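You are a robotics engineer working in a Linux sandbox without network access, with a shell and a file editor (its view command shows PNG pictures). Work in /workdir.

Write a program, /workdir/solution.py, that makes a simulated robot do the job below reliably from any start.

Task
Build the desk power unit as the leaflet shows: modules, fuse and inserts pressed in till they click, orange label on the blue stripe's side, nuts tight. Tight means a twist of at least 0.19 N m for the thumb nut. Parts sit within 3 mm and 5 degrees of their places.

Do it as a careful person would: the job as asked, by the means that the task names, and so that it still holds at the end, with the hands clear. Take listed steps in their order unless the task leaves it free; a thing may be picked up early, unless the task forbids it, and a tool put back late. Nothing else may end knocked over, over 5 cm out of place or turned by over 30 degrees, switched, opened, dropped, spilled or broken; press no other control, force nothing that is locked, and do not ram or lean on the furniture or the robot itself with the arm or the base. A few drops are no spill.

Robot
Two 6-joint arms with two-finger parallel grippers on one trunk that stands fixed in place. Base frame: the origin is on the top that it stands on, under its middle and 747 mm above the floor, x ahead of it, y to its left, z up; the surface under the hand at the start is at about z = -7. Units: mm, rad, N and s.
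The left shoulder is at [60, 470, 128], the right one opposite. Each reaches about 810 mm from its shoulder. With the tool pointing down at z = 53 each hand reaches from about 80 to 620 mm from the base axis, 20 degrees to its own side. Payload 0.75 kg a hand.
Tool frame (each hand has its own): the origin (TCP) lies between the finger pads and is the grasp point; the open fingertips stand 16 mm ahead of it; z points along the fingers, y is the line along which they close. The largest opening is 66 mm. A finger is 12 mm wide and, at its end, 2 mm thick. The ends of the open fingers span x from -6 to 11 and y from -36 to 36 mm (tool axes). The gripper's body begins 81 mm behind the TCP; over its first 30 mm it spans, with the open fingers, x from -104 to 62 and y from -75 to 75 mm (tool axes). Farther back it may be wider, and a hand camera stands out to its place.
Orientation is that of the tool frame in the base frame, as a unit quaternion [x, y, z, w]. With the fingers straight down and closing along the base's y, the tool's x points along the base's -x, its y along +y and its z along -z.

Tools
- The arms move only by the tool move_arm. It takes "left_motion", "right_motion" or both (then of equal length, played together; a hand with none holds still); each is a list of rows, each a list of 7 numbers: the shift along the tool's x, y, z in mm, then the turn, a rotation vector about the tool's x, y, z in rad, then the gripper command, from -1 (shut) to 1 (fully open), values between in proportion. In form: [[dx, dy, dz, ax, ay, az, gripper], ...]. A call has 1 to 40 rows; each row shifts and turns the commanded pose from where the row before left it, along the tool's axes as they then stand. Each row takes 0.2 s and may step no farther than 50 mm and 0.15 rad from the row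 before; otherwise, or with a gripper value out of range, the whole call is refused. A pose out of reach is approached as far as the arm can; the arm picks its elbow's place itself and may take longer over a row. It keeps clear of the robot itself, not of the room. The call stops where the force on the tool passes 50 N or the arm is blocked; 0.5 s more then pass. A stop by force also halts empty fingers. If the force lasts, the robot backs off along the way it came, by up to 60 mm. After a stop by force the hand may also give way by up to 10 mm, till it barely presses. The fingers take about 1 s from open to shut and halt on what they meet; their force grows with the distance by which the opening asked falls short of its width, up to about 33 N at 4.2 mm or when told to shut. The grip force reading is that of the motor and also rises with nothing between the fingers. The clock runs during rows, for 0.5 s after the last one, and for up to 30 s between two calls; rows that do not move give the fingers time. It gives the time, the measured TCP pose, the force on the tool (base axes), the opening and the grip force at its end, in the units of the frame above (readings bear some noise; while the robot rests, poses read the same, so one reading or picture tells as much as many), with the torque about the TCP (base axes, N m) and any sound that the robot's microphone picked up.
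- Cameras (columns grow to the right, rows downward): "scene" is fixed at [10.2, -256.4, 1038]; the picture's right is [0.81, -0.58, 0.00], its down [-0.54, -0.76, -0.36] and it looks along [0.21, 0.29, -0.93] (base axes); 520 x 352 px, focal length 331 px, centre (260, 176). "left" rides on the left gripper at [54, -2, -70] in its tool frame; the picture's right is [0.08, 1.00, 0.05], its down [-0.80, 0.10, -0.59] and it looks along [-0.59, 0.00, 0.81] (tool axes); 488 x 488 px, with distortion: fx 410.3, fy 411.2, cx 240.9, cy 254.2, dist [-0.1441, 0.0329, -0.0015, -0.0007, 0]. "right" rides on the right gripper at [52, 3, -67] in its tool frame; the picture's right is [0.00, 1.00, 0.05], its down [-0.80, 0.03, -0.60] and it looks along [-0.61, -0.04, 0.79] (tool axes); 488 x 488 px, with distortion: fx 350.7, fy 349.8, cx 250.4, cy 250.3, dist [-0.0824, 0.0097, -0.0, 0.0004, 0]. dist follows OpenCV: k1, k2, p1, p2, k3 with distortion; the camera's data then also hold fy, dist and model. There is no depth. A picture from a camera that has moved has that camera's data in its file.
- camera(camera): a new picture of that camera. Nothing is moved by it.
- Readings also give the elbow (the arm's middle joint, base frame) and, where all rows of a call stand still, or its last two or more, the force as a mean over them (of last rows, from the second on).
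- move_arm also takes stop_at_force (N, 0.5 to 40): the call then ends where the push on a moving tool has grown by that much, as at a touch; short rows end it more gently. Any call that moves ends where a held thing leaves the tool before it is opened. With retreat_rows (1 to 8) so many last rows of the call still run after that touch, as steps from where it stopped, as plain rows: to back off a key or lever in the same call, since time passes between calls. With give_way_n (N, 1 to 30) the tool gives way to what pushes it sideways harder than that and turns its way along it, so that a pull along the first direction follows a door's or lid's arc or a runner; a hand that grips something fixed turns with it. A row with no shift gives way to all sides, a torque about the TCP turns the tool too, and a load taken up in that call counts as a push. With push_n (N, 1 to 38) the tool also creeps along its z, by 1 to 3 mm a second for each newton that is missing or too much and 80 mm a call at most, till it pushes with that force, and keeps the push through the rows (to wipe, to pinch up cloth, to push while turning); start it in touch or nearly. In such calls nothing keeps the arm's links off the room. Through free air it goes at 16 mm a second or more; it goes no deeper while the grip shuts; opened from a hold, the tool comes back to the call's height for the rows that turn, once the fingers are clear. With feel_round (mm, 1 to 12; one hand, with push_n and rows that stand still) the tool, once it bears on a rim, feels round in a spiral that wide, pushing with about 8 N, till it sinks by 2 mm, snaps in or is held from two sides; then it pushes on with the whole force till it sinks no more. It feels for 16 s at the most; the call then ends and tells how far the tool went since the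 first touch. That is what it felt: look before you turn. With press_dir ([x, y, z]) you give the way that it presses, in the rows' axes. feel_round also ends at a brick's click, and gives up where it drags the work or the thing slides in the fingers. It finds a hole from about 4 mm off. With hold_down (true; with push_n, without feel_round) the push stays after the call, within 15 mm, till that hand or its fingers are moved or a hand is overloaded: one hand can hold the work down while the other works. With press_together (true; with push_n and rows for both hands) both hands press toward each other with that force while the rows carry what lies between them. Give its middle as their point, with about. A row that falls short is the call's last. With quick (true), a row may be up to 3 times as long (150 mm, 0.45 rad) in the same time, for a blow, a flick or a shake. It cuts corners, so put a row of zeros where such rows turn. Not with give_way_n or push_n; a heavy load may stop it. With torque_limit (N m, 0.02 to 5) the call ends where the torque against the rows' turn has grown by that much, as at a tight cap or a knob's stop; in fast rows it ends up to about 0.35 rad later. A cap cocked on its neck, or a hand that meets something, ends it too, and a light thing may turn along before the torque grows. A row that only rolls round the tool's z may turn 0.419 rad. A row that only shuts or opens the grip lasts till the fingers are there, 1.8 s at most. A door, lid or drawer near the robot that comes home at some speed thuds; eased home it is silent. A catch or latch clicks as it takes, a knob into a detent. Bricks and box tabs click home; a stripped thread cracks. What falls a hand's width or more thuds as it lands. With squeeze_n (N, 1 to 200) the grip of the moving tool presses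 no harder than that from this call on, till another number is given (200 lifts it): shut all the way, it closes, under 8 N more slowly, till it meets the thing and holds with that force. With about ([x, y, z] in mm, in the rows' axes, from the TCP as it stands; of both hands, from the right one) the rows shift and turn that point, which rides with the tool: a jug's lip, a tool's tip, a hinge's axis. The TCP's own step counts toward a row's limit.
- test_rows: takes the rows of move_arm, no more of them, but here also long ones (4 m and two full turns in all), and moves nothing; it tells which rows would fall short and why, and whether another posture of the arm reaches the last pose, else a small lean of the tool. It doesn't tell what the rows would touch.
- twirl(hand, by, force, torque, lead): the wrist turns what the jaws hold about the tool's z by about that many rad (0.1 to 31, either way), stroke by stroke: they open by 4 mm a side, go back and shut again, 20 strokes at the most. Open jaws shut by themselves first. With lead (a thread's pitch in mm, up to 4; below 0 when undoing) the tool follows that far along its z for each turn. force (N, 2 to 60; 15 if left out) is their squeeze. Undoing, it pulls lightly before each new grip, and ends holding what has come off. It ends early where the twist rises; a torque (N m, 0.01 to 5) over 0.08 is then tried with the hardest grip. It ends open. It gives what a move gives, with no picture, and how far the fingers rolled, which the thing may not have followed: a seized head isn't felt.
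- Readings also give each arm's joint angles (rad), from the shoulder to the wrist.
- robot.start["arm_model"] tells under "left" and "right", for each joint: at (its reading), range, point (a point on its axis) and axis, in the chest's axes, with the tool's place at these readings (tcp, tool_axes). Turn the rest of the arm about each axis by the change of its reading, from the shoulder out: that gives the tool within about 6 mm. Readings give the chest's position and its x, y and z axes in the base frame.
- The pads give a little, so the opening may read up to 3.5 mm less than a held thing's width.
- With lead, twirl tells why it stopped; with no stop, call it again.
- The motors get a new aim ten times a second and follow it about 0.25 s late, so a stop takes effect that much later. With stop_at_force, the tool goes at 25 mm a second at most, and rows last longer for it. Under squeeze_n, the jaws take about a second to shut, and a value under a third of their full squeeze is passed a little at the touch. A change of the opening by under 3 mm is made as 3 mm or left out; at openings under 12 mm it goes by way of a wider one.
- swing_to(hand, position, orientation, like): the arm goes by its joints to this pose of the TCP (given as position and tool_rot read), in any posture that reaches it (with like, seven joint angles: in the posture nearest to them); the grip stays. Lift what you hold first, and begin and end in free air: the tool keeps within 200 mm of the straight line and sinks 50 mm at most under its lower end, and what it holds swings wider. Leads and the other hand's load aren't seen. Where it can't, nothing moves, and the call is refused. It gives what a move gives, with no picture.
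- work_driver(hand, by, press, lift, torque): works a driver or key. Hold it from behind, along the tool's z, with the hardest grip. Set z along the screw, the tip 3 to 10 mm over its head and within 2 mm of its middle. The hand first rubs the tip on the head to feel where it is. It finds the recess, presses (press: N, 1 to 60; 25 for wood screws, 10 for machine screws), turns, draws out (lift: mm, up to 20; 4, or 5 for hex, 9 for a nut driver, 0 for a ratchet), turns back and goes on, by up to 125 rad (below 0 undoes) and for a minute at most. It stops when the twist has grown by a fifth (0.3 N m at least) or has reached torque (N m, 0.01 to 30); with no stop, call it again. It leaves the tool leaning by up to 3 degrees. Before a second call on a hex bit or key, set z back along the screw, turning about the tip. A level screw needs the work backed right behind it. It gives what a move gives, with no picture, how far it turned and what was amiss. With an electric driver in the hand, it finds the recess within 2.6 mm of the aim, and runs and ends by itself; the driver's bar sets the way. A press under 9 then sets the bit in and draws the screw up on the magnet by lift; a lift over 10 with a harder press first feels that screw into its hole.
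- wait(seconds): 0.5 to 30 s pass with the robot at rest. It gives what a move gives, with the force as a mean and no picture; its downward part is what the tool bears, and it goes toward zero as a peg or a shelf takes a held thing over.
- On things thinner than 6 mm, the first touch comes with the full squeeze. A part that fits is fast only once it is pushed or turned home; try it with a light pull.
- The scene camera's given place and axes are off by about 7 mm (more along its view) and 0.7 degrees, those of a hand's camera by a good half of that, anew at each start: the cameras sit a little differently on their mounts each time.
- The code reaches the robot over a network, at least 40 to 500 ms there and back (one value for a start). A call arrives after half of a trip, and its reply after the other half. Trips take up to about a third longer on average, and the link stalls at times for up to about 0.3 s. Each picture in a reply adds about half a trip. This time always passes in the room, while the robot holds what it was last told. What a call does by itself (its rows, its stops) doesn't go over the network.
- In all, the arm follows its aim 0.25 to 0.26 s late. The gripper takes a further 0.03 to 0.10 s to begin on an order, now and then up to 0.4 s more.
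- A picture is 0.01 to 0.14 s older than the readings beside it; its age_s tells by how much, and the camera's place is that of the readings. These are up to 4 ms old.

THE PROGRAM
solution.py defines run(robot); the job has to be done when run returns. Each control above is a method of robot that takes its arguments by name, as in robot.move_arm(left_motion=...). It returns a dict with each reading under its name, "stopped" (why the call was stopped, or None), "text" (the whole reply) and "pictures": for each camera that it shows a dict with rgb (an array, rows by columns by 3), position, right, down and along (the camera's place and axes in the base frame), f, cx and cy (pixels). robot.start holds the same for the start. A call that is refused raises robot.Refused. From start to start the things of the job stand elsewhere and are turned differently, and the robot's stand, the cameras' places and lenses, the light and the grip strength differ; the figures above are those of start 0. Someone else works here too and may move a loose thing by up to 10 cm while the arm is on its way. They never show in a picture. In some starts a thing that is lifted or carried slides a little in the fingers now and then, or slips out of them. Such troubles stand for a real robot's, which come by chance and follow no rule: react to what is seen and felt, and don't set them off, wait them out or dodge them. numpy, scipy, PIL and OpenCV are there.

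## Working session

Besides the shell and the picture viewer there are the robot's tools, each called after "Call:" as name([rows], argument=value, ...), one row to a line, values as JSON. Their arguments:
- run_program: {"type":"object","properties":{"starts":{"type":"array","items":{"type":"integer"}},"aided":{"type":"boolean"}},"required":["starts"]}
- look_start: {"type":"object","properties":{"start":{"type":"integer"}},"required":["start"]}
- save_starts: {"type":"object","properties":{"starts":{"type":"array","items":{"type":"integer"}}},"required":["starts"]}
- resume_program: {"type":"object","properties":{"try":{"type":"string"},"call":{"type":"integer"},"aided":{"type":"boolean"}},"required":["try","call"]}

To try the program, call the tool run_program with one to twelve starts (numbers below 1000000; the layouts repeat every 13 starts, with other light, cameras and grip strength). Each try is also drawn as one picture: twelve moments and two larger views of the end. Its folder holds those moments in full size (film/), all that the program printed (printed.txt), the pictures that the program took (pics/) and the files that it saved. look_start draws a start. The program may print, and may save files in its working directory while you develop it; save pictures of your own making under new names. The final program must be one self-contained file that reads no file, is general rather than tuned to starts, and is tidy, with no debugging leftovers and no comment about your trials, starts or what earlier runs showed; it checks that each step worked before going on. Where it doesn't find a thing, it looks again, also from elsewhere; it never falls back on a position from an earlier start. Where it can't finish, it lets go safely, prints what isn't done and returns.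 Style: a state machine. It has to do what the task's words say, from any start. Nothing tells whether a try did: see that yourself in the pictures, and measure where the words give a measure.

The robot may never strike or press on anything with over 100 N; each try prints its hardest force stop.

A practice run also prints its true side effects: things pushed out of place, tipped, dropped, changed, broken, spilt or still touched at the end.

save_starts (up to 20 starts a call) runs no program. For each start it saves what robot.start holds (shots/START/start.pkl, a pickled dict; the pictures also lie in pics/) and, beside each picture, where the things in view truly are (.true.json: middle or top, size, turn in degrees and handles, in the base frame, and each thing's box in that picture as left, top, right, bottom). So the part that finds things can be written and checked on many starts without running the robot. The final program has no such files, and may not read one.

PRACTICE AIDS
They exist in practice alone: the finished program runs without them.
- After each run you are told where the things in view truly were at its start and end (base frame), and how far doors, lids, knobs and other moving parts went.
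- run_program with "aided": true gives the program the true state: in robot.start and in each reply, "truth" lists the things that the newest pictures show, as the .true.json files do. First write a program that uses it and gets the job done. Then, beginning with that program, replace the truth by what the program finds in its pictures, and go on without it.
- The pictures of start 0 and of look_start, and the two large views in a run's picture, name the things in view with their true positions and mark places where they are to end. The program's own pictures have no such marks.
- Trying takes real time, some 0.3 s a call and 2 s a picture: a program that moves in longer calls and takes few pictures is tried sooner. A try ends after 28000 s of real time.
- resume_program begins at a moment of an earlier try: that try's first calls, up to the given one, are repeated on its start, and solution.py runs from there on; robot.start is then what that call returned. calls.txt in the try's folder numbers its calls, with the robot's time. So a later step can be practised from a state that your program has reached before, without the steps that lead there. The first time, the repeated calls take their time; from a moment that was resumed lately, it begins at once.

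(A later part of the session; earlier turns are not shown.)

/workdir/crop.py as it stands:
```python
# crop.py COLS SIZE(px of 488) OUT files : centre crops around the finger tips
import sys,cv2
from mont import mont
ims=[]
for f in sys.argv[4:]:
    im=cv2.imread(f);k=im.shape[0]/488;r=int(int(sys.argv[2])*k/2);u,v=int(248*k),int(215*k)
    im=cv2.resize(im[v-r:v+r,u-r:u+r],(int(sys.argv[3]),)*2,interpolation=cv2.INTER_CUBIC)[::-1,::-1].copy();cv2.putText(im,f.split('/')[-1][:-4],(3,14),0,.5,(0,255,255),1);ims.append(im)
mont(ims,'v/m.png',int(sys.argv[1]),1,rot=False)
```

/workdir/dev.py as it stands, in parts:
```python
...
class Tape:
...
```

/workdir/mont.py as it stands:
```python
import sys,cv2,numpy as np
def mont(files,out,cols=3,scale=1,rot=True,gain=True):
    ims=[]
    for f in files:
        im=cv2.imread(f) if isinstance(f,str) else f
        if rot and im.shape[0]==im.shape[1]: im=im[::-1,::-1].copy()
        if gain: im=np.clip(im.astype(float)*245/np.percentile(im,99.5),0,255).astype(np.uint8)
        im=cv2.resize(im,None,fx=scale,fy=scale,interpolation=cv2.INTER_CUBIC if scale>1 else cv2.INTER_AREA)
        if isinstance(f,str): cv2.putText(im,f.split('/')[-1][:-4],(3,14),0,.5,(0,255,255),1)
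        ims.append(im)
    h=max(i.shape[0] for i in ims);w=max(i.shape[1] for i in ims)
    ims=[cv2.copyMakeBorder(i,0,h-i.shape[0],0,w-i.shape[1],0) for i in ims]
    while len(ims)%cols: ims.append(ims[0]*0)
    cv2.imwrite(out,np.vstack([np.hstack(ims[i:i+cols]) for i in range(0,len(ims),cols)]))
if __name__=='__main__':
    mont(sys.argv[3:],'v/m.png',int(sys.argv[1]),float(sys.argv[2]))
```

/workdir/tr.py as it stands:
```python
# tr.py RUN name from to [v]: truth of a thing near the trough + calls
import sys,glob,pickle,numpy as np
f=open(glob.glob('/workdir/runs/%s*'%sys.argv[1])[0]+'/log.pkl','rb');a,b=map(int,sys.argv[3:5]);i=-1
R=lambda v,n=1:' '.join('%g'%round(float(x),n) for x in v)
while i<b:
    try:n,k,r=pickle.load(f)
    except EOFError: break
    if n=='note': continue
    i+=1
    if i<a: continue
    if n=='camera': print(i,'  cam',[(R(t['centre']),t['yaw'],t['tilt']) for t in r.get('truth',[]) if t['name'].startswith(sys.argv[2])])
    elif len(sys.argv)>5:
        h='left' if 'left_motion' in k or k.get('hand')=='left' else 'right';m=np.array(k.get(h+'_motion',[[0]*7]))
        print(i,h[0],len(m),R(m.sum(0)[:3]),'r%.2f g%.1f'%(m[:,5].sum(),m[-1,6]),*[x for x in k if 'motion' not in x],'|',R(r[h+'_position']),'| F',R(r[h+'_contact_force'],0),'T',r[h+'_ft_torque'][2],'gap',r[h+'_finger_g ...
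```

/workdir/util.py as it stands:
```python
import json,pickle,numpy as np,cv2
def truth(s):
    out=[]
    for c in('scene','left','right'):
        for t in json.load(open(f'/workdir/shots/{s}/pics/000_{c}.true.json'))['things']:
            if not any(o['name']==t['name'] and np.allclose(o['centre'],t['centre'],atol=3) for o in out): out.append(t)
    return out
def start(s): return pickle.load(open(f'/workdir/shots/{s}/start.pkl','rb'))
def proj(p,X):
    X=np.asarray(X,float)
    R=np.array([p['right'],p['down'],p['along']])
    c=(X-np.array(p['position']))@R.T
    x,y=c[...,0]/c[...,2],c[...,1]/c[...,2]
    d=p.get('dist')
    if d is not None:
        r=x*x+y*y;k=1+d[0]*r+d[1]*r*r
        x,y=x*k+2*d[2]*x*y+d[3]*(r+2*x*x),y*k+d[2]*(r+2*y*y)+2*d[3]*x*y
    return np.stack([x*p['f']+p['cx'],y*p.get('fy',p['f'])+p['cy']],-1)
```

Call:
run_program(starts=[51,52,54,58,1002,1006,1010,1012], aided=true)

```text
start 51: the program ran to its end; ended at 1588 s after 841 calls; force stops 0; side effects: none; picture: runs/027_start51/film.png
truly, at the start (base frame, mm): socket trough middle [331.0, 52.0, 24.0], turned -90.0 degrees; cover frame middle [240.0, 53.0, -3.0], turned -88.0 degrees; switch module middle [302.0, -254.0, 15.0], turned 162.0 degrees; fuse module middle [487.0, 444.0, 13.0], turned -162.0 degrees; socket module middle [134.0, -93.0, 13.0], turned -133.0 degrees; socket module middle [470.0, 353.0, 13.0], turned 80.0 degrees; data module middle [290.0, 359.0, 13.0], turned -62.0 degrees; charger module middle [354.0, 488.0, 13.0], turned -119.0 degrees; fuse carrier middle [472.0, -330.0, -1.0], turned -98.0 degrees; network insert middle [413.0, 19.0, -1.0], turned -30.0 degrees; network insert middle [466.0, -381.0, -1.0], turned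 105.0 degrees; thumb nut middle [141.0, 119.0, -2.0], turned -35.0 degrees; thumb nut middle [324.0, -391.0, -2.0], turned 119.0 degrees; leaflet middle [563.0, -41.0, 128.0], turned -85.0 degrees; parts holder middle [398.0, -295.0, -1.0], turned -106.0 degrees; two-way radio middle [625.0, 522.0, 8.0], turned -28.0 degrees
truly, at the end (base frame, mm): socket trough middle [324.0, 51.0, 24.0], turned -91.0 degrees; cover frame middle [324.0, 46.0, 38.0], turned -91.0 degrees; switch module middle [326.0, 165.0, 25.0], turned -91.0 degrees; fuse module middle [325.0, 118.0, 23.0], turned 89.0 degrees; socket module middle [324.0, 70.0, 23.0], turned 89.0 degrees; socket module middle [323.0, 23.0, 23.0], turned 89.0 degrees; data module middle [323.0, -25.0, 23.0], turned -91.0 degrees; charger module middle [322.0, -72.0, 23.0], turned 89.0 degrees; fuse carrier middle [325.0, 118.0, 42.0], turned -159.0 degrees; network insert middle [326.0, -14.0, 43.0], turned -91.0 degrees; network insert middle [326.0, -36.0, 43.0], turned -91.0 degrees; thumb nut middle [327.0, 208.0, 52.0], turned 136.0 degrees; thumb nut middle [321.0, -115.0, 52.0], turned 73.0 degrees; parts holder middle [398.0, -295.0, -1.0], turned -106.0 degrees; two-way radio middle [625.0, 522.0, 8.0], turned -28.0 degrees

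start 52: the program ran to its end; ended at 1402 s after 776 calls; force stops 0; side effects: none; picture: runs/027_start52/film.png
truly, at the start (base frame, mm): socket trough middle [366.0, -21.0, 25.0], turned -91.0 degrees; cover frame middle [276.0, -41.0, -1.0], turned -90.0 degrees; switch module middle [433.0, 171.0, 16.0], turned -51.0 degrees; fuse module middle [340.0, 400.0, 15.0], turned 49.0 degrees; socket module middle [239.0, 330.0, 15.0], turned 171.0 degrees; socket module middle [141.0, -7.0, 15.0], turned 27.0 degrees; data module middle [155.0, 222.0, 15.0], turned -85.0 degrees; charger module middle [95.0, -87.0, 15.0], turned -168.0 degrees; fuse carrier middle [441.0, -104.0, 1.0], turned 141.0 degrees; network insert middle [249.0, -279.0, 2.0], turned 4.0 degrees; network insert middle [453.0, -343.0, 2.0], turned -122.0 degrees; thumb nut middle [532.0, 267.0, 0.0], turned -74.0 degrees; thumb nut middle [73.0, -252.0, 0.0], turned -60.0 degrees; parts holder middle [412.0, -261.0, 1.0], turned -124.0 degrees; leaflet middle [616.0, 27.0, 121.0], turned -90.0 degrees
truly, at the end (base frame, mm): socket trough middle [359.0, -22.0, 25.0], turned -93.0 degrees; cover frame middle [358.0, -26.0, 39.0], turned -93.0 degrees; switch module middle [365.0, 87.0, 26.0], turned -93.0 degrees; fuse module middle [362.0, 41.0, 24.0], turned 87.0 degrees; socket module middle [357.0, -49.0, 24.0], turned -93.0 degrees; socket module middle [360.0, -4.0, 24.0], turned -93.0 degrees; data module middle [355.0, -94.0, 24.0], turned -93.0 degrees; charger module middle [352.0, -139.0, 24.0], turned 87.0 degrees; fuse carrier middle [362.0, 41.0, 42.0], turned -54.0 degrees; network insert middle [358.0, -83.0, 43.0], turned -94.0 degrees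; network insert middle [357.0, -105.0, 43.0], turned -93.0 degrees; thumb nut middle [367.0, 127.0, 51.0], turned 87.0 degrees; thumb nut middle [350.0, -179.0, 51.0], turned 79.0 degrees; parts holder middle [412.0, -261.0, 1.0], turned -124.0 degrees; two-way radio middle [599.0, 486.0, 79.0], turned -41.0 degrees
Setback: the thumb nut sits badly in the fingers.
Setback: the thumb nut sits badly in the fingers.

start 54: the program ran to its end; ended at 1493 s after 812 calls; force stops 1, the hardest at 50 N; side effects: none; picture: runs/027_start54/film.png
truly, at the start (base frame, mm): socket trough middle [371.0, -12.0, 32.0], turned -98.0 degrees; cover frame middle [266.0, -129.0, 4.0], turned -96.0 degrees; switch module middle [351.0, 347.0, 22.0], turned 29.0 degrees; fuse module middle [342.0, -515.0, 20.0], turned 67.0 degrees; socket module middle [310.0, 258.0, 20.0], turned -93.0 degrees; socket module middle [464.0, 58.0, 20.0], turned 133.0 degrees; data module middle [121.0, 108.0, 20.0], turned 161.0 degrees; charger module middle [579.0, -255.0, 20.0], turned -129.0 degrees; fuse carrier middle [474.0, -67.0, 7.0], turned -62.0 degrees; network insert middle [188.0, 22.0, 7.0], turned 0.0 degrees; network insert middle [163.0, -213.0, 7.0], turned -138.0 degrees; thumb nut middle [245.0, 387.0, 5.0], turned 100.0 degrees; thumb nut middle [505.0, -197.0, 5.0], turned 169.0 degrees; leaflet middle [632.0, 33.0, 125.0], turned -96.0 degrees; parts holder middle [366.0, -372.0, 6.0], turned -146.0 degrees
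truly, at the end (base frame, mm): socket trough middle [369.0, -16.0, 32.0], turned -99.0 degrees; cover frame middle [368.0, -21.0, 46.0], turned 80.0 degrees; switch module middle [388.0, 99.0, 33.0], turned -100.0 degrees; fuse module middle [380.0, 51.0, 31.0], turned -100.0 degrees; socket module middle [364.0, -45.0, 31.0], turned 81.0 degrees; socket module middle [372.0, 3.0, 31.0], turned 80.0 degrees; data module middle [356.0, -92.0, 31.0], turned -99.0 degrees; charger module middle [348.0, -140.0, 31.0], turned 81.0 degrees; fuse carrier middle [380.0, 51.0, 50.0], turned -59.0 degrees; network insert middle [361.0, -82.0, 51.0], turned -100.0 degrees; network insert middle [358.0, -104.0, 51.0], turned -99.0 degrees; thumb nut middle [395.0, 142.0, 60.0], turned 143.0 degrees; thumb nut middle [341.0, -183.0, 60.0], turned -174.0 degrees; parts holder middle [366.0, -372.0, 6.0], turned -146.0 degrees

start 58: the program ran to its end; ended at 1938 s after 945 calls; force stops 0; side effects: none; picture: runs/027_start58/film.png
truly, at the start (base frame, mm): socket trough middle [369.0, 24.0, 23.0], turned -82.0 degrees; cover frame middle [193.0, -66.0, -2.0], turned 133.0 degrees; switch module middle [209.0, -287.0, 14.0], turned -102.0 degrees; fuse module middle [432.0, 171.0, 12.0], turned 12.0 degrees; socket module middle [199.0, 159.0, 12.0], turned -7.0 degrees; socket module middle [214.0, -390.0, 12.0], turned 59.0 degrees; data module middle [337.0, 324.0, 12.0], turned 118.0 degrees; charger module middle [263.0, 358.0, 12.0], turned -9.0 degrees; fuse carrier middle [522.0, -286.0, -1.0], turned 107.0 degrees; network insert middle [643.0, -211.0, 0.0], turned 5.0 degrees; network insert middle [333.0, -385.0, 0.0], turned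 -166.0 degrees; thumb nut middle [401.0, 449.0, -1.0], turned 67.0 degrees; thumb nut middle [317.0, -233.0, -1.0], turned 29.0 degrees; leaflet middle [601.0, 63.0, 134.0], turned -85.0 degrees; parts holder middle [443.0, -267.0, 0.0], turned -93.0 degrees
truly, at the end (base frame, mm): socket trough middle [352.0, 19.0, 23.0], turned -87.0 degrees; cover frame middle [352.0, 15.0, 36.0], turned -87.0 degrees; switch module middle [345.0, 124.0, 24.0], turned -87.0 degrees; fuse module middle [348.0, 80.0, 22.0], turned 94.0 degrees; socket module middle [351.0, 37.0, 22.0], turned -87.0 degrees; socket module middle [353.0, -7.0, 22.0], turned -87.0 degrees; data module middle [356.0, -51.0, 22.0], turned -87.0 degrees; charger module middle [358.0, -95.0, 22.0], turned 93.0 degrees; fuse carrier middle [348.0, 80.0, 39.0], turned -83.0 degrees; network insert middle [359.0, -61.0, 40.0], turned -87.0 degrees; network insert middle [358.0, -40.0, 40.0], turned -87.0 degrees; thumb nut middle [343.0, 163.0, 48.0], turned -171.0 degrees; thumb nut middle [360.0, -134.0, 48.0], turned 149.0 degrees; parts holder middle [443.0, -267.0, 0.0], turned -93.0 degrees; two-way radio middle [632.0, 497.0, 23.0], turned 83.0 degrees

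start 1002: the program ran to its end; ended at 720 s after 253 calls; force stops 0; side effects: none; picture: runs/027_start1002/film.png
truly, at the start (base frame, mm): socket trough middle [427.0, 7.0, 28.0], turned -99.0 degrees; cover frame middle [216.0, 0.0, 1.0], turned -119.0 degrees; switch module middle [465.0, -270.0, 19.0], turned 165.0 degrees; fuse module middle [441.0, 230.0, 17.0], turned -78.0 degrees; socket module middle [267.0, -435.0, 17.0], turned -131.0 degrees; socket module middle [300.0, 440.0, 17.0], turned -33.0 degrees; data module middle [343.0, 343.0, 17.0], turned 153.0 degrees; charger module middle [323.0, 272.0, 17.0], turned -155.0 degrees; fuse carrier middle [76.0, 247.0, 4.0], turned 6.0 degrees; network insert middle [177.0, -227.0, 4.0], turned -117.0 degrees; network insert middle [187.0, -353.0, 4.0], turned -103.0 degrees; thumb nut middle [148.0, -331.0, 2.0], turned -19.0 degrees; thumb nut middle [585.0, -292.0, 2.0], turned -132.0 degrees; parts holder middle [387.0, -292.0, 3.0], turned -88.0 degrees; leaflet middle [596.0, -23.0, 118.0], turned -97.0 degrees
truly, at the end (base frame, mm): socket trough middle [426.0, 7.0, 28.0], turned -99.0 degrees; cover frame middle [216.0, 0.0, 1.0], turned -119.0 degrees; switch module middle [194.0, 166.0, 17.0], turned 46.0 degrees; fuse module middle [441.0, 230.0, 17.0], turned -78.0 degrees; socket module middle [267.0, -435.0, 17.0], turned -131.0 degrees; socket module middle [300.0, 440.0, 17.0], turned -33.0 degrees; data module middle [343.0, 343.0, 17.0], turned 153.0 degrees; charger module middle [323.0, 272.0, 17.0], turned -155.0 degrees; fuse carrier middle [76.0, 247.0, 4.0], turned 6.0 degrees; network insert middle [177.0, -227.0, 4.0], turned -117.0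 degrees; network insert middle [187.0, -353.0, 4.0], turned -103.0 degrees; thumb nut middle [148.0, -331.0, 2.0], turned -19.0 degrees; thumb nut middle [585.0, -292.0, 2.0], turned -132.0 degrees; parts holder middle [387.0, -292.0, 3.0], turned -88.0 degrees
Setback: the switch module has shifted in the fingers.
Setback: the switch module is nowhere to be seen.
Setback: the switch module slipped out of the fingers.
Setback: there is no way to fetch the switch module.
Setback: there is no way to fetch the switch module.
Not done: the switch module is not built in.
Not done: the fuse module is not built in.
Not done: the socket module is not built in.
Not done: the socket module is not built in.
Not done: the data module is not built in.
Not done: the charger module is not built in.
Not done: the network insert is not built in.
Not done: the network insert is not built in.
Not done: the fuse carrier is not built in.
Not done: the cover frame is not built in.
Not done: the thumb nut is not built in.
Not done: the thumb nut is not built in.

start 1006: the program ran to its end; ended at 1362 s after 588 calls; force stops 0; side effects: none; picture: runs/027_start1006/film.png
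truly, at the start (base frame, mm): socket trough middle [368.0, -6.0, 27.0], turned 91.0 degrees; cover frame middle [266.0, 139.0, 1.0], turned -89.0 degrees; switch module middle [506.0, 265.0, 18.0], turned 29.0 degrees; fuse module middle [66.0, -231.0, 16.0], turned -170.0 degrees; socket module middle [572.0, 319.0, 16.0], turned -79.0 degrees; socket module middle [250.0, -184.0, 16.0], turned 29.0 degrees; data module middle [161.0, 298.0, 16.0], turned -130.0 degrees; charger module middle [295.0, 513.0, 16.0], turned 131.0 degrees; fuse carrier middle [326.0, -260.0, 3.0], turned -98.0 degrees; network insert middle [478.0, -352.0, 3.0], turned 23.0 degrees; network insert middle [442.0, 157.0, 3.0], turned 133.0 degrees; thumb nut middle [450.0, -12.0, 2.0], turned -77.0 degrees; thumb nut middle [189.0, -223.0, 2.0], turned -162.0 degrees; leaflet middle [582.0, -16.0, 135.0], turned -91.0 degrees; parts holder middle [393.0, -342.0, 17.0], turned -83.0 degrees
truly, at the end (base frame, mm): socket trough middle [365.0, -6.0, 27.0], turned 91.0 degrees; cover frame middle [266.0, 139.0, 1.0], turned -89.0 degrees; switch module middle [367.0, -117.0, 28.0], turned 91.0 degrees; fuse module middle [366.0, -71.0, 26.0], turned 91.0 degrees; socket module middle [365.0, 21.0, 26.0], turned -89.0 degrees; socket module middle [365.0, -25.0, 26.0], turned -89.0 degrees; data module middle [359.0, 72.0, 52.0], turned -95.0 degrees; fuse carrier middle [326.0, -260.0, 3.0], turned -98.0 degrees; network insert middle [478.0, -352.0, 3.0], turned 23.0 degrees; network insert middle [442.0, 157.0, 3.0], turned 133.0 degrees; thumb nut middle [450.0, -12.0, 2.0], turned -77.0 degrees; thumb nut middle [189.0, -223.0, 2.0], turned -162.0 degrees; parts holder middle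 [393.0, -342.0, 17.0], turned -83.0 degrees; two-way radio middle [628.0, 525.0, 13.0], turned -22.0 degrees
Setback: the switch module slipped out of the fingers.
Setback: the fuse module has shifted in the fingers.
Setback: the fuse module slipped out of the fingers.
Setback: the data module slipped out of the fingers.
Setback: the data module has shifted in the fingers.
Setback: the data module has shifted in the fingers.
Setback: the data module slipped out of the fingers.
Setback: there is no way to fetch the data module.
Setback: there is no way to fetch the data module.
Setback: there is no way to fetch the data module.
Setback: there is no way to fetch the data module.
Setback: there is no way to fetch the data module.
Not done: the data module is not built in.
Not done: the charger module is not built in.
Not done: the network insert is not built in.
Not done: the network insert is not built in.
Not done: the fuse carrier is not built in.
Not done: the cover frame is not built in.
Not done: the thumb nut is not built in.
Not done: the thumb nut is not built in.

start 1010: the program ran to its end; ended at 1815 s after 988 calls; force stops 0; side effects: none; picture: runs/027_start1010/film.png
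truly, at the start (base frame, mm): socket trough middle [368.0, -6.0, 29.0], turned -94.0 degrees; cover frame middle [192.0, 7.0, 1.0], turned 87.0 degrees; switch module middle [275.0, 287.0, 20.0], turned 89.0 degrees; fuse module middle [425.0, 298.0, 18.0], turned 84.0 degrees; socket module middle [435.0, 378.0, 18.0], turned -157.0 degrees; socket module middle [445.0, -189.0, 18.0], turned 162.0 degrees; data module middle [494.0, -283.0, 18.0], turned 177.0 degrees; fuse carrier middle [462.0, -24.0, 4.0], turned -49.0 degrees; network insert middle [160.0, -336.0, 4.0], turned -35.0 degrees; network insert middle [428.0, -261.0, 4.0], turned 151.0 degrees; thumb nut middle [521.0, 292.0, 2.0], turned -61.0 degrees; thumb nut middle [270.0, -339.0, 2.0], turned 93.0 degrees; parts holder middle [407.0, -350.0, 3.0], turned -72.0 degrees; leaflet middle [618.0, -14.0, 138.0], turned -92.0 degrees
truly, at the end (base frame, mm): socket trough middle [359.0, -2.0, 29.0], turned -94.0 degrees; cover frame middle [359.0, -6.0, 44.0], turned -94.0 degrees; switch module middle [367.0, 115.0, 30.0], turned -94.0 degrees; fuse module middle [364.0, 66.0, 28.0], turned -94.0 degrees; socket module middle [357.0, -31.0, 28.0], turned -94.0 degrees; socket module middle [360.0, 17.0, 28.0], turned -94.0 degrees; data module middle [353.0, -80.0, 28.0], turned -94.0 degrees; charger module middle [350.0, -129.0, 28.0], turned 86.0 degrees; fuse carrier middle [364.0, 66.0, 48.0], turned -153.0 degrees; network insert middle [356.0, -92.0, 48.0], turned -94.0 degrees; network insert middle [357.0, -69.0, 48.0], turned -94.0 degrees; thumb nut middle [370.0, 158.0, 57.0], turned 25.0 degrees; thumb nut middle [347.0, -172.0, 57.0], turned 77.0 degrees; parts holder middle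 [407.0, -350.0, 3.0], turned -72.0 degrees
Setback: the fuse module slipped out of the fingers.
Setback: the cover frame slipped out of the fingers.
Setback: the cover frame slipped out of the fingers.
Setback: the thumb nut slipped out of the fingers.

start 1012: the program ran to its end; ended at 2027 s after 1053 calls; force stops 0; side effects: none; picture: runs/027_start1012/film.png
truly, at the start (base frame, mm): socket trough middle [367.0, -63.0, 32.0], turned -96.0 degrees; cover frame middle [183.0, -51.0, 4.0], turned -88.0 degrees; switch module middle [219.0, -389.0, 22.0], turned 9.0 degrees; fuse module middle [252.0, 192.0, 20.0], turned -175.0 degrees; socket module middle [354.0, 300.0, 20.0], turned 121.0 degrees; socket module middle [283.0, 15.0, 20.0], turned 35.0 degrees; data module middle [554.0, 227.0, 20.0], turned 118.0 degrees; fuse carrier middle [269.0, -314.0, 6.0], turned -59.0 degrees; network insert middle [427.0, -356.0, 6.0], turned -17.0 degrees; network insert middle [420.0, -170.0, 6.0], turned 55.0 degrees; thumb nut middle [460.0, 5.0, 5.0], turned 77.0 degrees; thumb nut middle [448.0, -275.0, 5.0], turned 52.0 degrees; leaflet middle [615.0, -91.0, 140.0], turned -93.0 degrees; parts holder middle [337.0, -421.0, 6.0], turned -74.0 degrees
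truly, at the end (base frame, mm): socket trough middle [351.0, -62.0, 32.0], turned -100.0 degrees; cover frame middle [351.0, -66.0, 46.0], turned -100.0 degrees; switch module middle [371.0, 54.0, 33.0], turned -100.0 degrees; fuse module middle [363.0, 6.0, 31.0], turned -100.0 degrees; socket module middle [345.0, -91.0, 31.0], turned -100.0 degrees; socket module middle [354.0, -43.0, 31.0], turned 80.0 degrees; data module middle [337.0, -139.0, 31.0], turned -100.0 degrees; charger module middle [328.0, -187.0, 31.0], turned 80.0 degrees; fuse carrier middle [363.0, 6.0, 50.0], turned -60.0 degrees; network insert middle [338.0, -151.0, 51.0], turned -100.0 degrees; network insert middle [342.0, -128.0, 51.0], turned -100.0 degrees; thumb nut middle [379.0, 97.0, 60.0], turned -74.0 degrees; thumb nut middle [321.0, -230.0, 60.0], turned -19.0 degrees; parts holder middle [337.0, -421.0, 6.0], turned -74.0 degrees; two-way radio middle [646.0, 404.0, 87.0], turned -23.0 degrees; number zero tile middle [350.0, 798.0, 36.0], turned -94.0 degrees
Setback: the switch module slipped out of the fingers.
Setback: the socket module slipped out of the fingers.
Setback: the right hand did not get where it was sent.
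Setback: the charger module slipped out of the fingers.
Setback: the network insert slipped out of the fingers.
Setback: the network insert slipped out of the fingers.
Setback: the network insert slipped out of the fingers.
```

```bash
cd /workdir; python s.py 027 | cut -c1-260
```

```text
##### 027_start1002
switm@43 t85 r0/5.2 REL l0/2.0 DROP:enter BAD#84swi
    !!the switch module has shifted in the fingers r0/2.0 l-38/7.5 HUN
    !!the switch module is nowhere to be seen HUN l5/10.8 REL DROP:relay l-39/7.7 l-40/7.9 DROP:bring
    !!the switch module slipped out of the fingers HUN r0/1001.0
    !!there is no way to fetch the switch module HUN r-0/1001.0
    !!there is no way to fetch the switch module q0.43
END left 12 cpu 111
##### 027_start1006
switm@43 t63 l0/5.1 REL DROP:relay
    !!the switch module slipped out of the fingers HUN l0/5.0 l-0/5.1 REL r0/2.0 BAD#116swi r-0/2.0 r0/2.0 d28 f2 c1 PRE snap c-0 q0.66
fusem@162 t362 r30/4.9 DROP:enter BAD#185fus
    !!the fuse module has shifted in the fingers BAD#188fus r30/4.9 DROP:enter
    !!the fuse module slipped out of the fingers HUN r-0/6.0 r0/2.8 d28 f1 c1 PRE snap c0 q0.49
datam@381 t756 l30/5.6 [393  9 : the held thing left the tool]
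    !!the data module slipped out of the fingers HUN l-40/9.7 HUN l-39/9.6 HUN l-40/9.6 HUN l-40/9.7 DROP:enter d30 BAD#466dat
    !!the data module has shifted in the fingers BAD#471dat l-39/9.6 DROP:enter BAD#497dat
    !!the data module has shifted in the fingers [498  10 : the held thing left the tool]
    !!the data module slipped out of the fingers HUN l13/1001.0
    !!there is no way to fetch the data module HUN l13/1001.0
    !!there is no way to fetch the data module HUN l13/5.3 l14/11.8 l-1/1001.0
    !!there is no way to fetch the data module HUN l13/1001.0
    !!there is no way to fetch the data module HUN l13/1001.0
    !!there is no way to fetch the data module q0.37
END left 8 cpu 215
##### 027_start1010
fusem@85 t171 l0/2.0 DROP:bring
    !!the fuse module slipped out of the fingers HUN l0/3.2 d29 f2 c2 PRE snap c0 q0.49
netwi@427 t803 r-40/8.5 [434   ["right hand out of reach, approached as far as the arm can: r] [435   ["right hand out of reach, approached as far as the arm can: r] d18 f13 i6 c2 PRE snap c1 q0.62
covef@542 t1017 r0/2.0 DROP:bring
    !!the cover frame slipped out of the fingers HUN r0/2.0 DROP:enter
    !!the cover frame slipped out of the fingers HUN c1 q0.60
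thumn@610 t1153 l0/2.0 DROP:enter
    !!the thumb nut slipped out of the fingers HUN l0/2.0 d10 i7 c6 TIG c0 q0.59
thumn@801 t1494 r0/2.3 d12 d12 f6 c6 TIG c0 q0.52
END left 0 cpu 146
##### 027_start1012
switm@43 t63 r15/2.9 DROP:bring
    !!the switch module slipped out of the fingers HUN r15/2.9 d26 i27 d27 f1 c-0 PRE snap c-1 q0.74
sockm@182 t320 r0/2.0 DROP:bring
    !!the socket module slipped out of the fingers HUN r-0/2.0 d27 f1 c1 PRE snap c-0 q0.70
charm@358 t642 r15/11.0 [362   ["right hand out of reach, approached as far as the arm can: r]
    !!the right hand did not get where it was sent r0/9.1 REL r0/2.0 DROP:enter
    !!the charger module slipped out of the fingers HUN c0 PRE snap c-1 q0.72
netwi@432 t772 r-14/20.8 REL DROP:relay
    !!the network insert slipped out of the fingers HUN l16/24.1 REL l-40/10.8 REL r0/2.0 DROP:bring
    !!the network insert slipped out of the fingers HUN r16/20.2 r16/22.7 REL l-40/11.4 REL DROP:relay
    !!the network insert slipped out of the fingers HUN r5/11.2 r5/11.1 REL l-40/7.9 d18 f2 c0 PRE snap c-1 q0.61
thumn@787 t1516 l15/4.7 d10 i7 c6 TIG c1 q0.41
thumn@923 t1772 r0/2.0 d14 d9 c8 TIG c2 q0.63
END left 0 cpu 252
##### 027_start51
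fusec@454 t858 r1/11.8 REL r-46/8.6 d19 f14 i14 i13 d20 f14 i14 i7 c5 PRE snap c0 q0.54
thumn@574 t1078 l0/2.0 d13 d8 c6 TIG c1 q0.64
END left 0 cpu 127
##### 027_start52
thumn@624 t1115 r15/2.7 BAD#636thu
    !!the thumb nut sits badly in the fingers r15/2.7 BAD#656thu
    !!the thumb nut sits badly in the fingers r15/2.7 d8 c6 TIG c0 q0.41
END left 0 cpu 106
##### 027_start54
sockm@134 t246 l-15/4.3 d31 f2 c1 PRE snap [181  5 : the force on the tool passed its limit at 50 N ] c0 q0.60
thumn@669 t1214 r15/2.7 d12 d13 f7 c7 TIG c-0 q0.55
END left 0 cpu 123
##### 027_start58
netwi@408 t830 r-4/10.9 HUN r-25/27.9 REL r-40/7.8 d12 i3 c1 PRE snap c-0 q0.47
fusec@517 t1084 r-31/6.8 d16 i14 i14 d16 i11 i12 d19 f5 c3 PRE snap c0 q0.59
END left 0 cpu 156
```

```bash
cd /workdir && grep -v 'socket tr' runs/027_start1002/out.txt | sed -n '/^DROP/,$p' | grep -v '^   #' | cut -c1-200 | head -50; python tr.py 027_start1002 switch 84 253 | awk '{$1="";print}' | uniq | cut -c1-60 | paste - - -
```

```text
DROP switch module enter [446.1 118.3  41.5]
   slid 0.114222564871892 0.3997657908054425 [ -9.3   0.1  -3.5  -0.3 -17.    1. ]
TROUBLE the switch module has shifted in the fingers
== recover switch module call 84 t205 cpu34
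   slid 0.38285369119852475 0.43213234816325324 [11.6 -0.2 18.9  0.2 -0.8 -0.2]
== plan switch module call 92 t226 cpu35
  leg right pitch 0 cost 2.0 [132.6  61.5  44.9] sq 0 
== inspect switch module call 92 t226 cpu35
   id | switch module | 0.86@120,54,0 y-147 l84 {84/0:4.5 84/180:3.8} | 0.86 | 0.85@80,28,0 y-155 l84 
== plan switch module call 95 t234 cpu38
  leg left pitch -38 cost 7.5 [122.   56.6  31. ] sq 0 
== inspect switch module call 95 t234 cpu42
   id | switch module | 0.85 | 0.73@122,53,0 y-147 l180  | 0.62@120,54,0 y-147 l84 
== plan switch module call 99 t254 cpu43
== hunt switch module call 99 t254 cpu43
   id | switch module | 0.95 | 0.93@125,52,0 y25 l84  | 0.81@123,57,0 y-156 l180 
   id | switch module | 0.95 | 0.80@129,52,0 y112 l180  | 0.74@212,-4,0 y62 l180 
   id | switch module | 0.95 | 0.70@144,512,0 y38 l84  | 0.52@-45,391,0 y180 l84 
   id | switch module | 0.95 | 0.76@148,392,0 y0 l180  | 0.71@150,542,0 y90 l180 
   id | switch module | 0.75 | 0.74@129,52,0 y112 l180  | 0.73@88,38,0 y-152 l180 
TROUBLE the switch module is nowhere to be seen
== recover switch module call 147 t391 cpu58
== plan switch module call 149 t403 cpu59
== hunt switch module call 149 t403 cpu59
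   id | switch module | 0.95 | 0.91@122,53,0 y25 l84  | 0.83@122,55,0 y-152 l180 
   id | switch module | 0.95 | 0.73@128,52,0 y112 l180  | 0.72@167,-83,0 y-120 l180 
   id | switch module | 0.95 | 0.89@132,49,0 y21 l84  | 0.78@358,607,0 y-90 l84 
   id | switch module | 0.95 | 0.73@147,392,0 y0 l180  | 0.72@150,543,0 y90 l180 
   id | switch module | 0.91@122,53,0 y25 l84 {84/0:11.0 84/180:10.1} | 0.75 | 0.72@128,52,0 y112 l180 
== plan switch module call 195 t537 cpu74
  leg left pitch 5 cost 10.8 [109.9  47.5  30.5] sq None (array([130., 135.]), np.float64(3.6651914291880923), 84, 0)
== inspect switch module call 195 t537 cpu78
   id | switch module | 0.98@122,53,0 y25 l84 {84/0:16.5 84/180:15.7} | 0.95@121,52,0 y32 l84  | 0.84
== pick switch module call 199 t560 cpu80
gap 45.9 46.26480212067379 [-1.2  1.1  1.8 -0.  -0.  -0. ]
== relay switch module call 208 t579 cpu81
DROP switch module relay [110.9 122.6  39.3]
== plan switch module call 215 t597 cpu81
  leg left pitch -39 cost 7.7 [148.1 145.5  30.6] sq 0 
== inspect switch module call 215 t597 cpu85
   id | switch module | 1.13@130,135,0 y-150 l84 {84/0:5.9 84/180:4.9} | 1.12@141,131,0 y-130 l84  | 0.83
== plan switch module call 218 t605 cpu87
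  leg left pitch -40 cost 7.9 [152.4 146.3  29.6] sq 0 
== inspect switch module call 218 t605 cpu91
   id | switch module | 1.17@130,135,0 y-150 l84 {84/0:11.6 84/180:10.2} | 1.14@140,129,0 y-132 l84  | 0.81
== pick switch module call 220 t615 cpu94
gap 45.9 46.25737792272881 [-0.  -0.6  1.1  0.  -0.  -0. ]
== bring switch module call 228 t632 cpu94
DROP switch module bring [124.9 115.9  38.6]
TROUBLE the switch module slipped out of the fingers
 cam [('445 124 49', -100.0, 41)]	 cam [('129 54 28', 32.0, 42)]	 cam [('118 51 18', 30.0, 85)]
 cam [('118 53 38', 25.0, 85)]	 cam [('130 132 42', -153.0, 84)]	 cam [('140 131 18', -131.0, 85)]
 cam [('140 132 40', -137.0, 85)]	 cam [('194 166 17', 46.0, 175)]	
```

```bash
cd /workdir && d=runs/027_start1002; ls $d/f0[012]*.jpg | sed 's/.*f0//; s/.jpg//' | tr '\n' ' '; grep -v 'socket tr' $d/out.txt | tail -22 | cut -c1-170; python crop.py 5 400 390 $d/f0084.jpg $d/f0095.jpg $d/f0099.jpg $d/f0199.jpg $d/f0218.jpg
```

```text
046 048 053 057 064 066 071 073 075 077 084 087 092 095 099 108 116 130 147 149 156 164 178 195 199 201 208 210 218 220 222 228 235 243 245 251 == bring switch module call 228 t632 cpu94
DROP switch module bring [124.9 115.9  38.6]
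TROUBLE the switch module slipped out of the fingers
== recover switch module call 231 t639 cpu94
== plan switch module call 235 t648 cpu95
== hunt switch module call 235 t648 cpu95
   id | switch module | 1.02@196,171,0 y-136 l180 {180/0:11.9 180/180:11.5} | 0.95
   #243 switch mo q0.68 c0.50 x0.6 n69  
== plan switch module call 243 t673 cpu99
  leg right pitch 0 cost 1001.0 [198.  171.   -9.1] sq 0 
TROUBLE there is no way to fetch the switch module
== recover switch module call 243 t673 cpu103
== plan switch module call 245 t685 cpu104
== hunt switch module call 245 t685 cpu104
   id | switch module | 1.01@191,163,0 y-130 l180 {180/0:11.6 180/180:11.2} | 0.95
   #251 switch mo q0.70 c0.50 x1.2 n68  
== plan switch module call 251 t705 cpu107
  leg right pitch -0 cost 1001.0 [196.4 168.   -8.9] sq 0 
TROUBLE there is no way to fetch the switch module
== recover switch module call 251 t705 cpu111
== finish switch module call 251 t705 cpu111
END left 12 cpu 111
```

View /workdir/v/m.png

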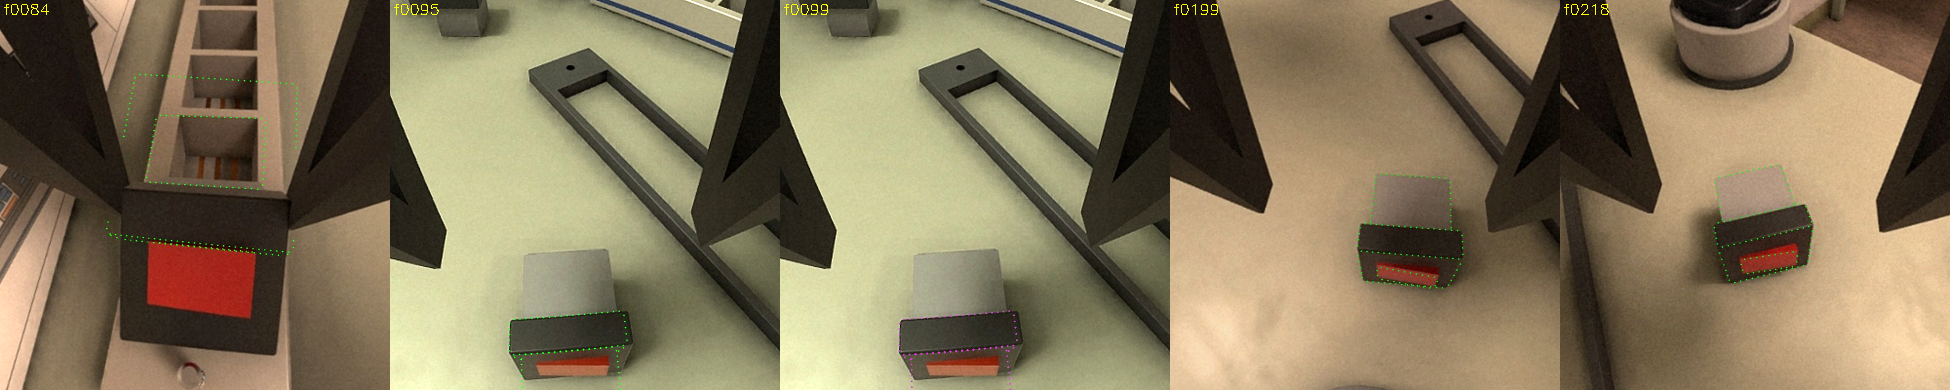

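```bash
cd /workdir && d=runs/027_start1006; grep -v 'socket tr' $d/out.txt | sed -n '/^== choose data/,$p' | grep -v '^   #\|== plan\|== insp' | cut -c1-170 | head -48; python tr.py 027_start1006 data 381 588 | awk '{a=$1;$1="";if($0!=p)print a,$0;p=$0}' | cut -c1-60 | paste - - -; python tr.py 027_start1006 data 390 394 v
```

```text
== choose data module call 381 t756 cpu95
  leg left pitch 30 cost 5.6 [157.6 294.4  36.2] sq 0 
   id | data module | 1.53@155,295,0 y-133 l0  | 1.50@162,295,0 y-129 l0  | 0.89
== pick data module call 384 t765 cpu96
gap 44.5 44.89945338601427 [ 0.3  0.9  0.5 -0.   0.   0. ]
== bring data module call 392 t777 cpu96
   ! 393 stopped in row 9 (left hand): the held thing left the tool; the commanded pose is now the measured one  
TROUBLE the data module slipped out of the fingers
== recover data module call 393 t780 cpu96
== hunt data module call 397 t787 cpu97
   id | data module | 1.03@203,220,0 y96 l84  | 0.95 | 0.89@204,189,0 y-87 l84 
  leg left pitch -40 cost 9.7 [205.1 199.8  26.2] sq 0 
   id | data module | 0.88 | 0.78@203,220,0 y96 l84  | 0.75@202,218,0 y95 l84 
== hunt data module call 407 t827 cpu105
   id | data module | 1.03@202,221,0 y96 l84  | 0.95 | 0.93@205,191,0 y92 l84 
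  leg left pitch -39 cost 9.6 [205.  200.6  26.4] sq 0 
   id | data module | 0.86 | 0.76@202,221,0 y96 l84  | 0.73@202,219,0 y94 l84 
== hunt data module call 417 t871 cpu114
   id | data module | 1.03@201,221,0 y96 l84  | 0.95 | 0.94@206,192,0 y92 l84 
  leg left pitch -40 cost 9.6 [204.7 201.2  26.3] sq 0 
   id | data module | 0.85 | 0.75@201,221,0 y96 l84  | 0.73@201,219,0 y97 l84 
== hunt data module call 427 t914 cpu124
   id | data module | 1.02@200,220,0 y96 l84  | 0.95 | 0.94@204,192,0 y92 l84 
  leg left pitch -40 cost 9.7 [204.  198.1  26.2] sq 0 
   id | data module | 0.86@200,220,0 y96 l84  | 0.84 | 0.83@202,220,0 y95 l84 
== pick data module call 437 t958 cpu133
gap 44.5 44.85967184187036 [ 0.1  0.7 -0.2 -0.   0.   0. ]
== bring data module call 445 t971 cpu133
== enter data module call 449 t979 cpu133
DROP data module enter [373.5  65.7  38.4]
   slid 0.18574065485260138 0.4132971696123344 [-3.7  0.   4.1 -0.4  0.7 -0. ]
  down h29.5 [-1.5 -1.6 30.  -1.  -0.   0.2] 
   ! 465 stopped in row 2 (left hand): it sank and bears again, or is held from two sides; the commanded pose is now the measured one  
TROUBLE the data module has shifted in the fingers
== recover data module call 466 t1013 cpu135
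  leg left pitch -39 cost 9.6 [203.2 199.8  27.2] sq 0 
   id | data module | 0.86@200,220,0 y96 l84  | 0.83@200,219,0 y94 l84  | 0.83
== pick data module call 480 t1044 cpu141
gap 44.5 44.901245449677155 [-0.5 -0.1  2.3 -0.  -0.  -0. ]
== bring data module call 488 t1058 cpu141
== enter data module call 492 t1065 cpu141
DROP data module enter [371.2  66.   48.7]
   slid 0.07504911162573841 0.28554023709197396 [ 5.3 -0.8  9.  -0.1  2.9  0. ]
TROUBLE the data module has shifted in the fingers
== recover data module call 497 t1071 cpu142
   ! 498 stopped in row 10 (left hand): the held thing left the tool; the commanded pose is now the measured one  
TROUBLE the data module slipped out of the fingers
== recover data module call 498 t1074 cpu142
381  cam [('161 298 16', -130.0, 0)]	392  cam [('160 298 38', -130.0, 1)]	397  cam [('200 220 16', -84.0, 85)]
445  cam [('199 222 39', -88.0, 85)]	448  cam [('359 65 86', -90.0, 1)]	450  cam [('365 67 65', -90.0, 1)]
452  cam [('371 65 61', -89.0, 1)]	459  cam [('366 67 51', -90.0, 1)]	466  cam [('365 68 47', -89.0, 5)]
471  cam [('198 219 37', -81.0, 79)]	477  cam [('198 220 16', -83.0, 85)]	488  cam [('198 221 37', -86.0, 85)]
491  cam [('361 67 86', -90.0, 2)]	493  cam [('367 66 72', -90.0, 1)]	497  cam [('361 71 53', -90.0, 18)]
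502  cam [('359 72 52', -95.0, 38)]		
390 l 1 -0 0 -0 r-0.00 g-1.0 squeeze_n | 160.2 288 40.7 | F -1 0 4 T -0.01 gap 44.5  
391 l 6 12.4 2.7 -25.3 r-0.01 g-1.0 | 159.2 290.1 62.6 | F 0 0 -6 T -0.12 gap 44.5  
392   cam [('160 298 38', -130.0, 1)]
393 l 33 -122.3 -67 -29.2 r-3.78 g-1.0 | 203.1 244.4 72.2 | F 0 -1 2 T -0.06 gap 0.0 : the held thing left the tool; the comman 
394 l 1 -0 0 0 r-0.00 g-0.4 squeeze_n | 203.1 244.4 72.3 | F 0 2 0 T 0.0 gap 19.9  
```

```bash
cd /workdir && d=runs/027_start1002; e=runs/027_start1006; ls $e/f04[0-9]*.jpg | sed 's/.*f0//; s/.jpg//' | tr '\n' ' '; python - <<'E'
from dev import *
ims=[]
for run,calls in (('027_start1002',(201,208,222)),('027_start1006',(437,439,445))):
    T=Tape(run)
    for c in calls:
        im=cv2.imread(T.d+'/f%04d.jpg'%c);ims.append(im[0:620,190:810][::-1,::-1].copy())
mont(ims,'v/m.png',3,.8,rot=False)
E
```

```text
404 407 414 417 424 427 434 437 439 445 448 450 452 459 466 471 477 480 482 488 491 493 497 
```

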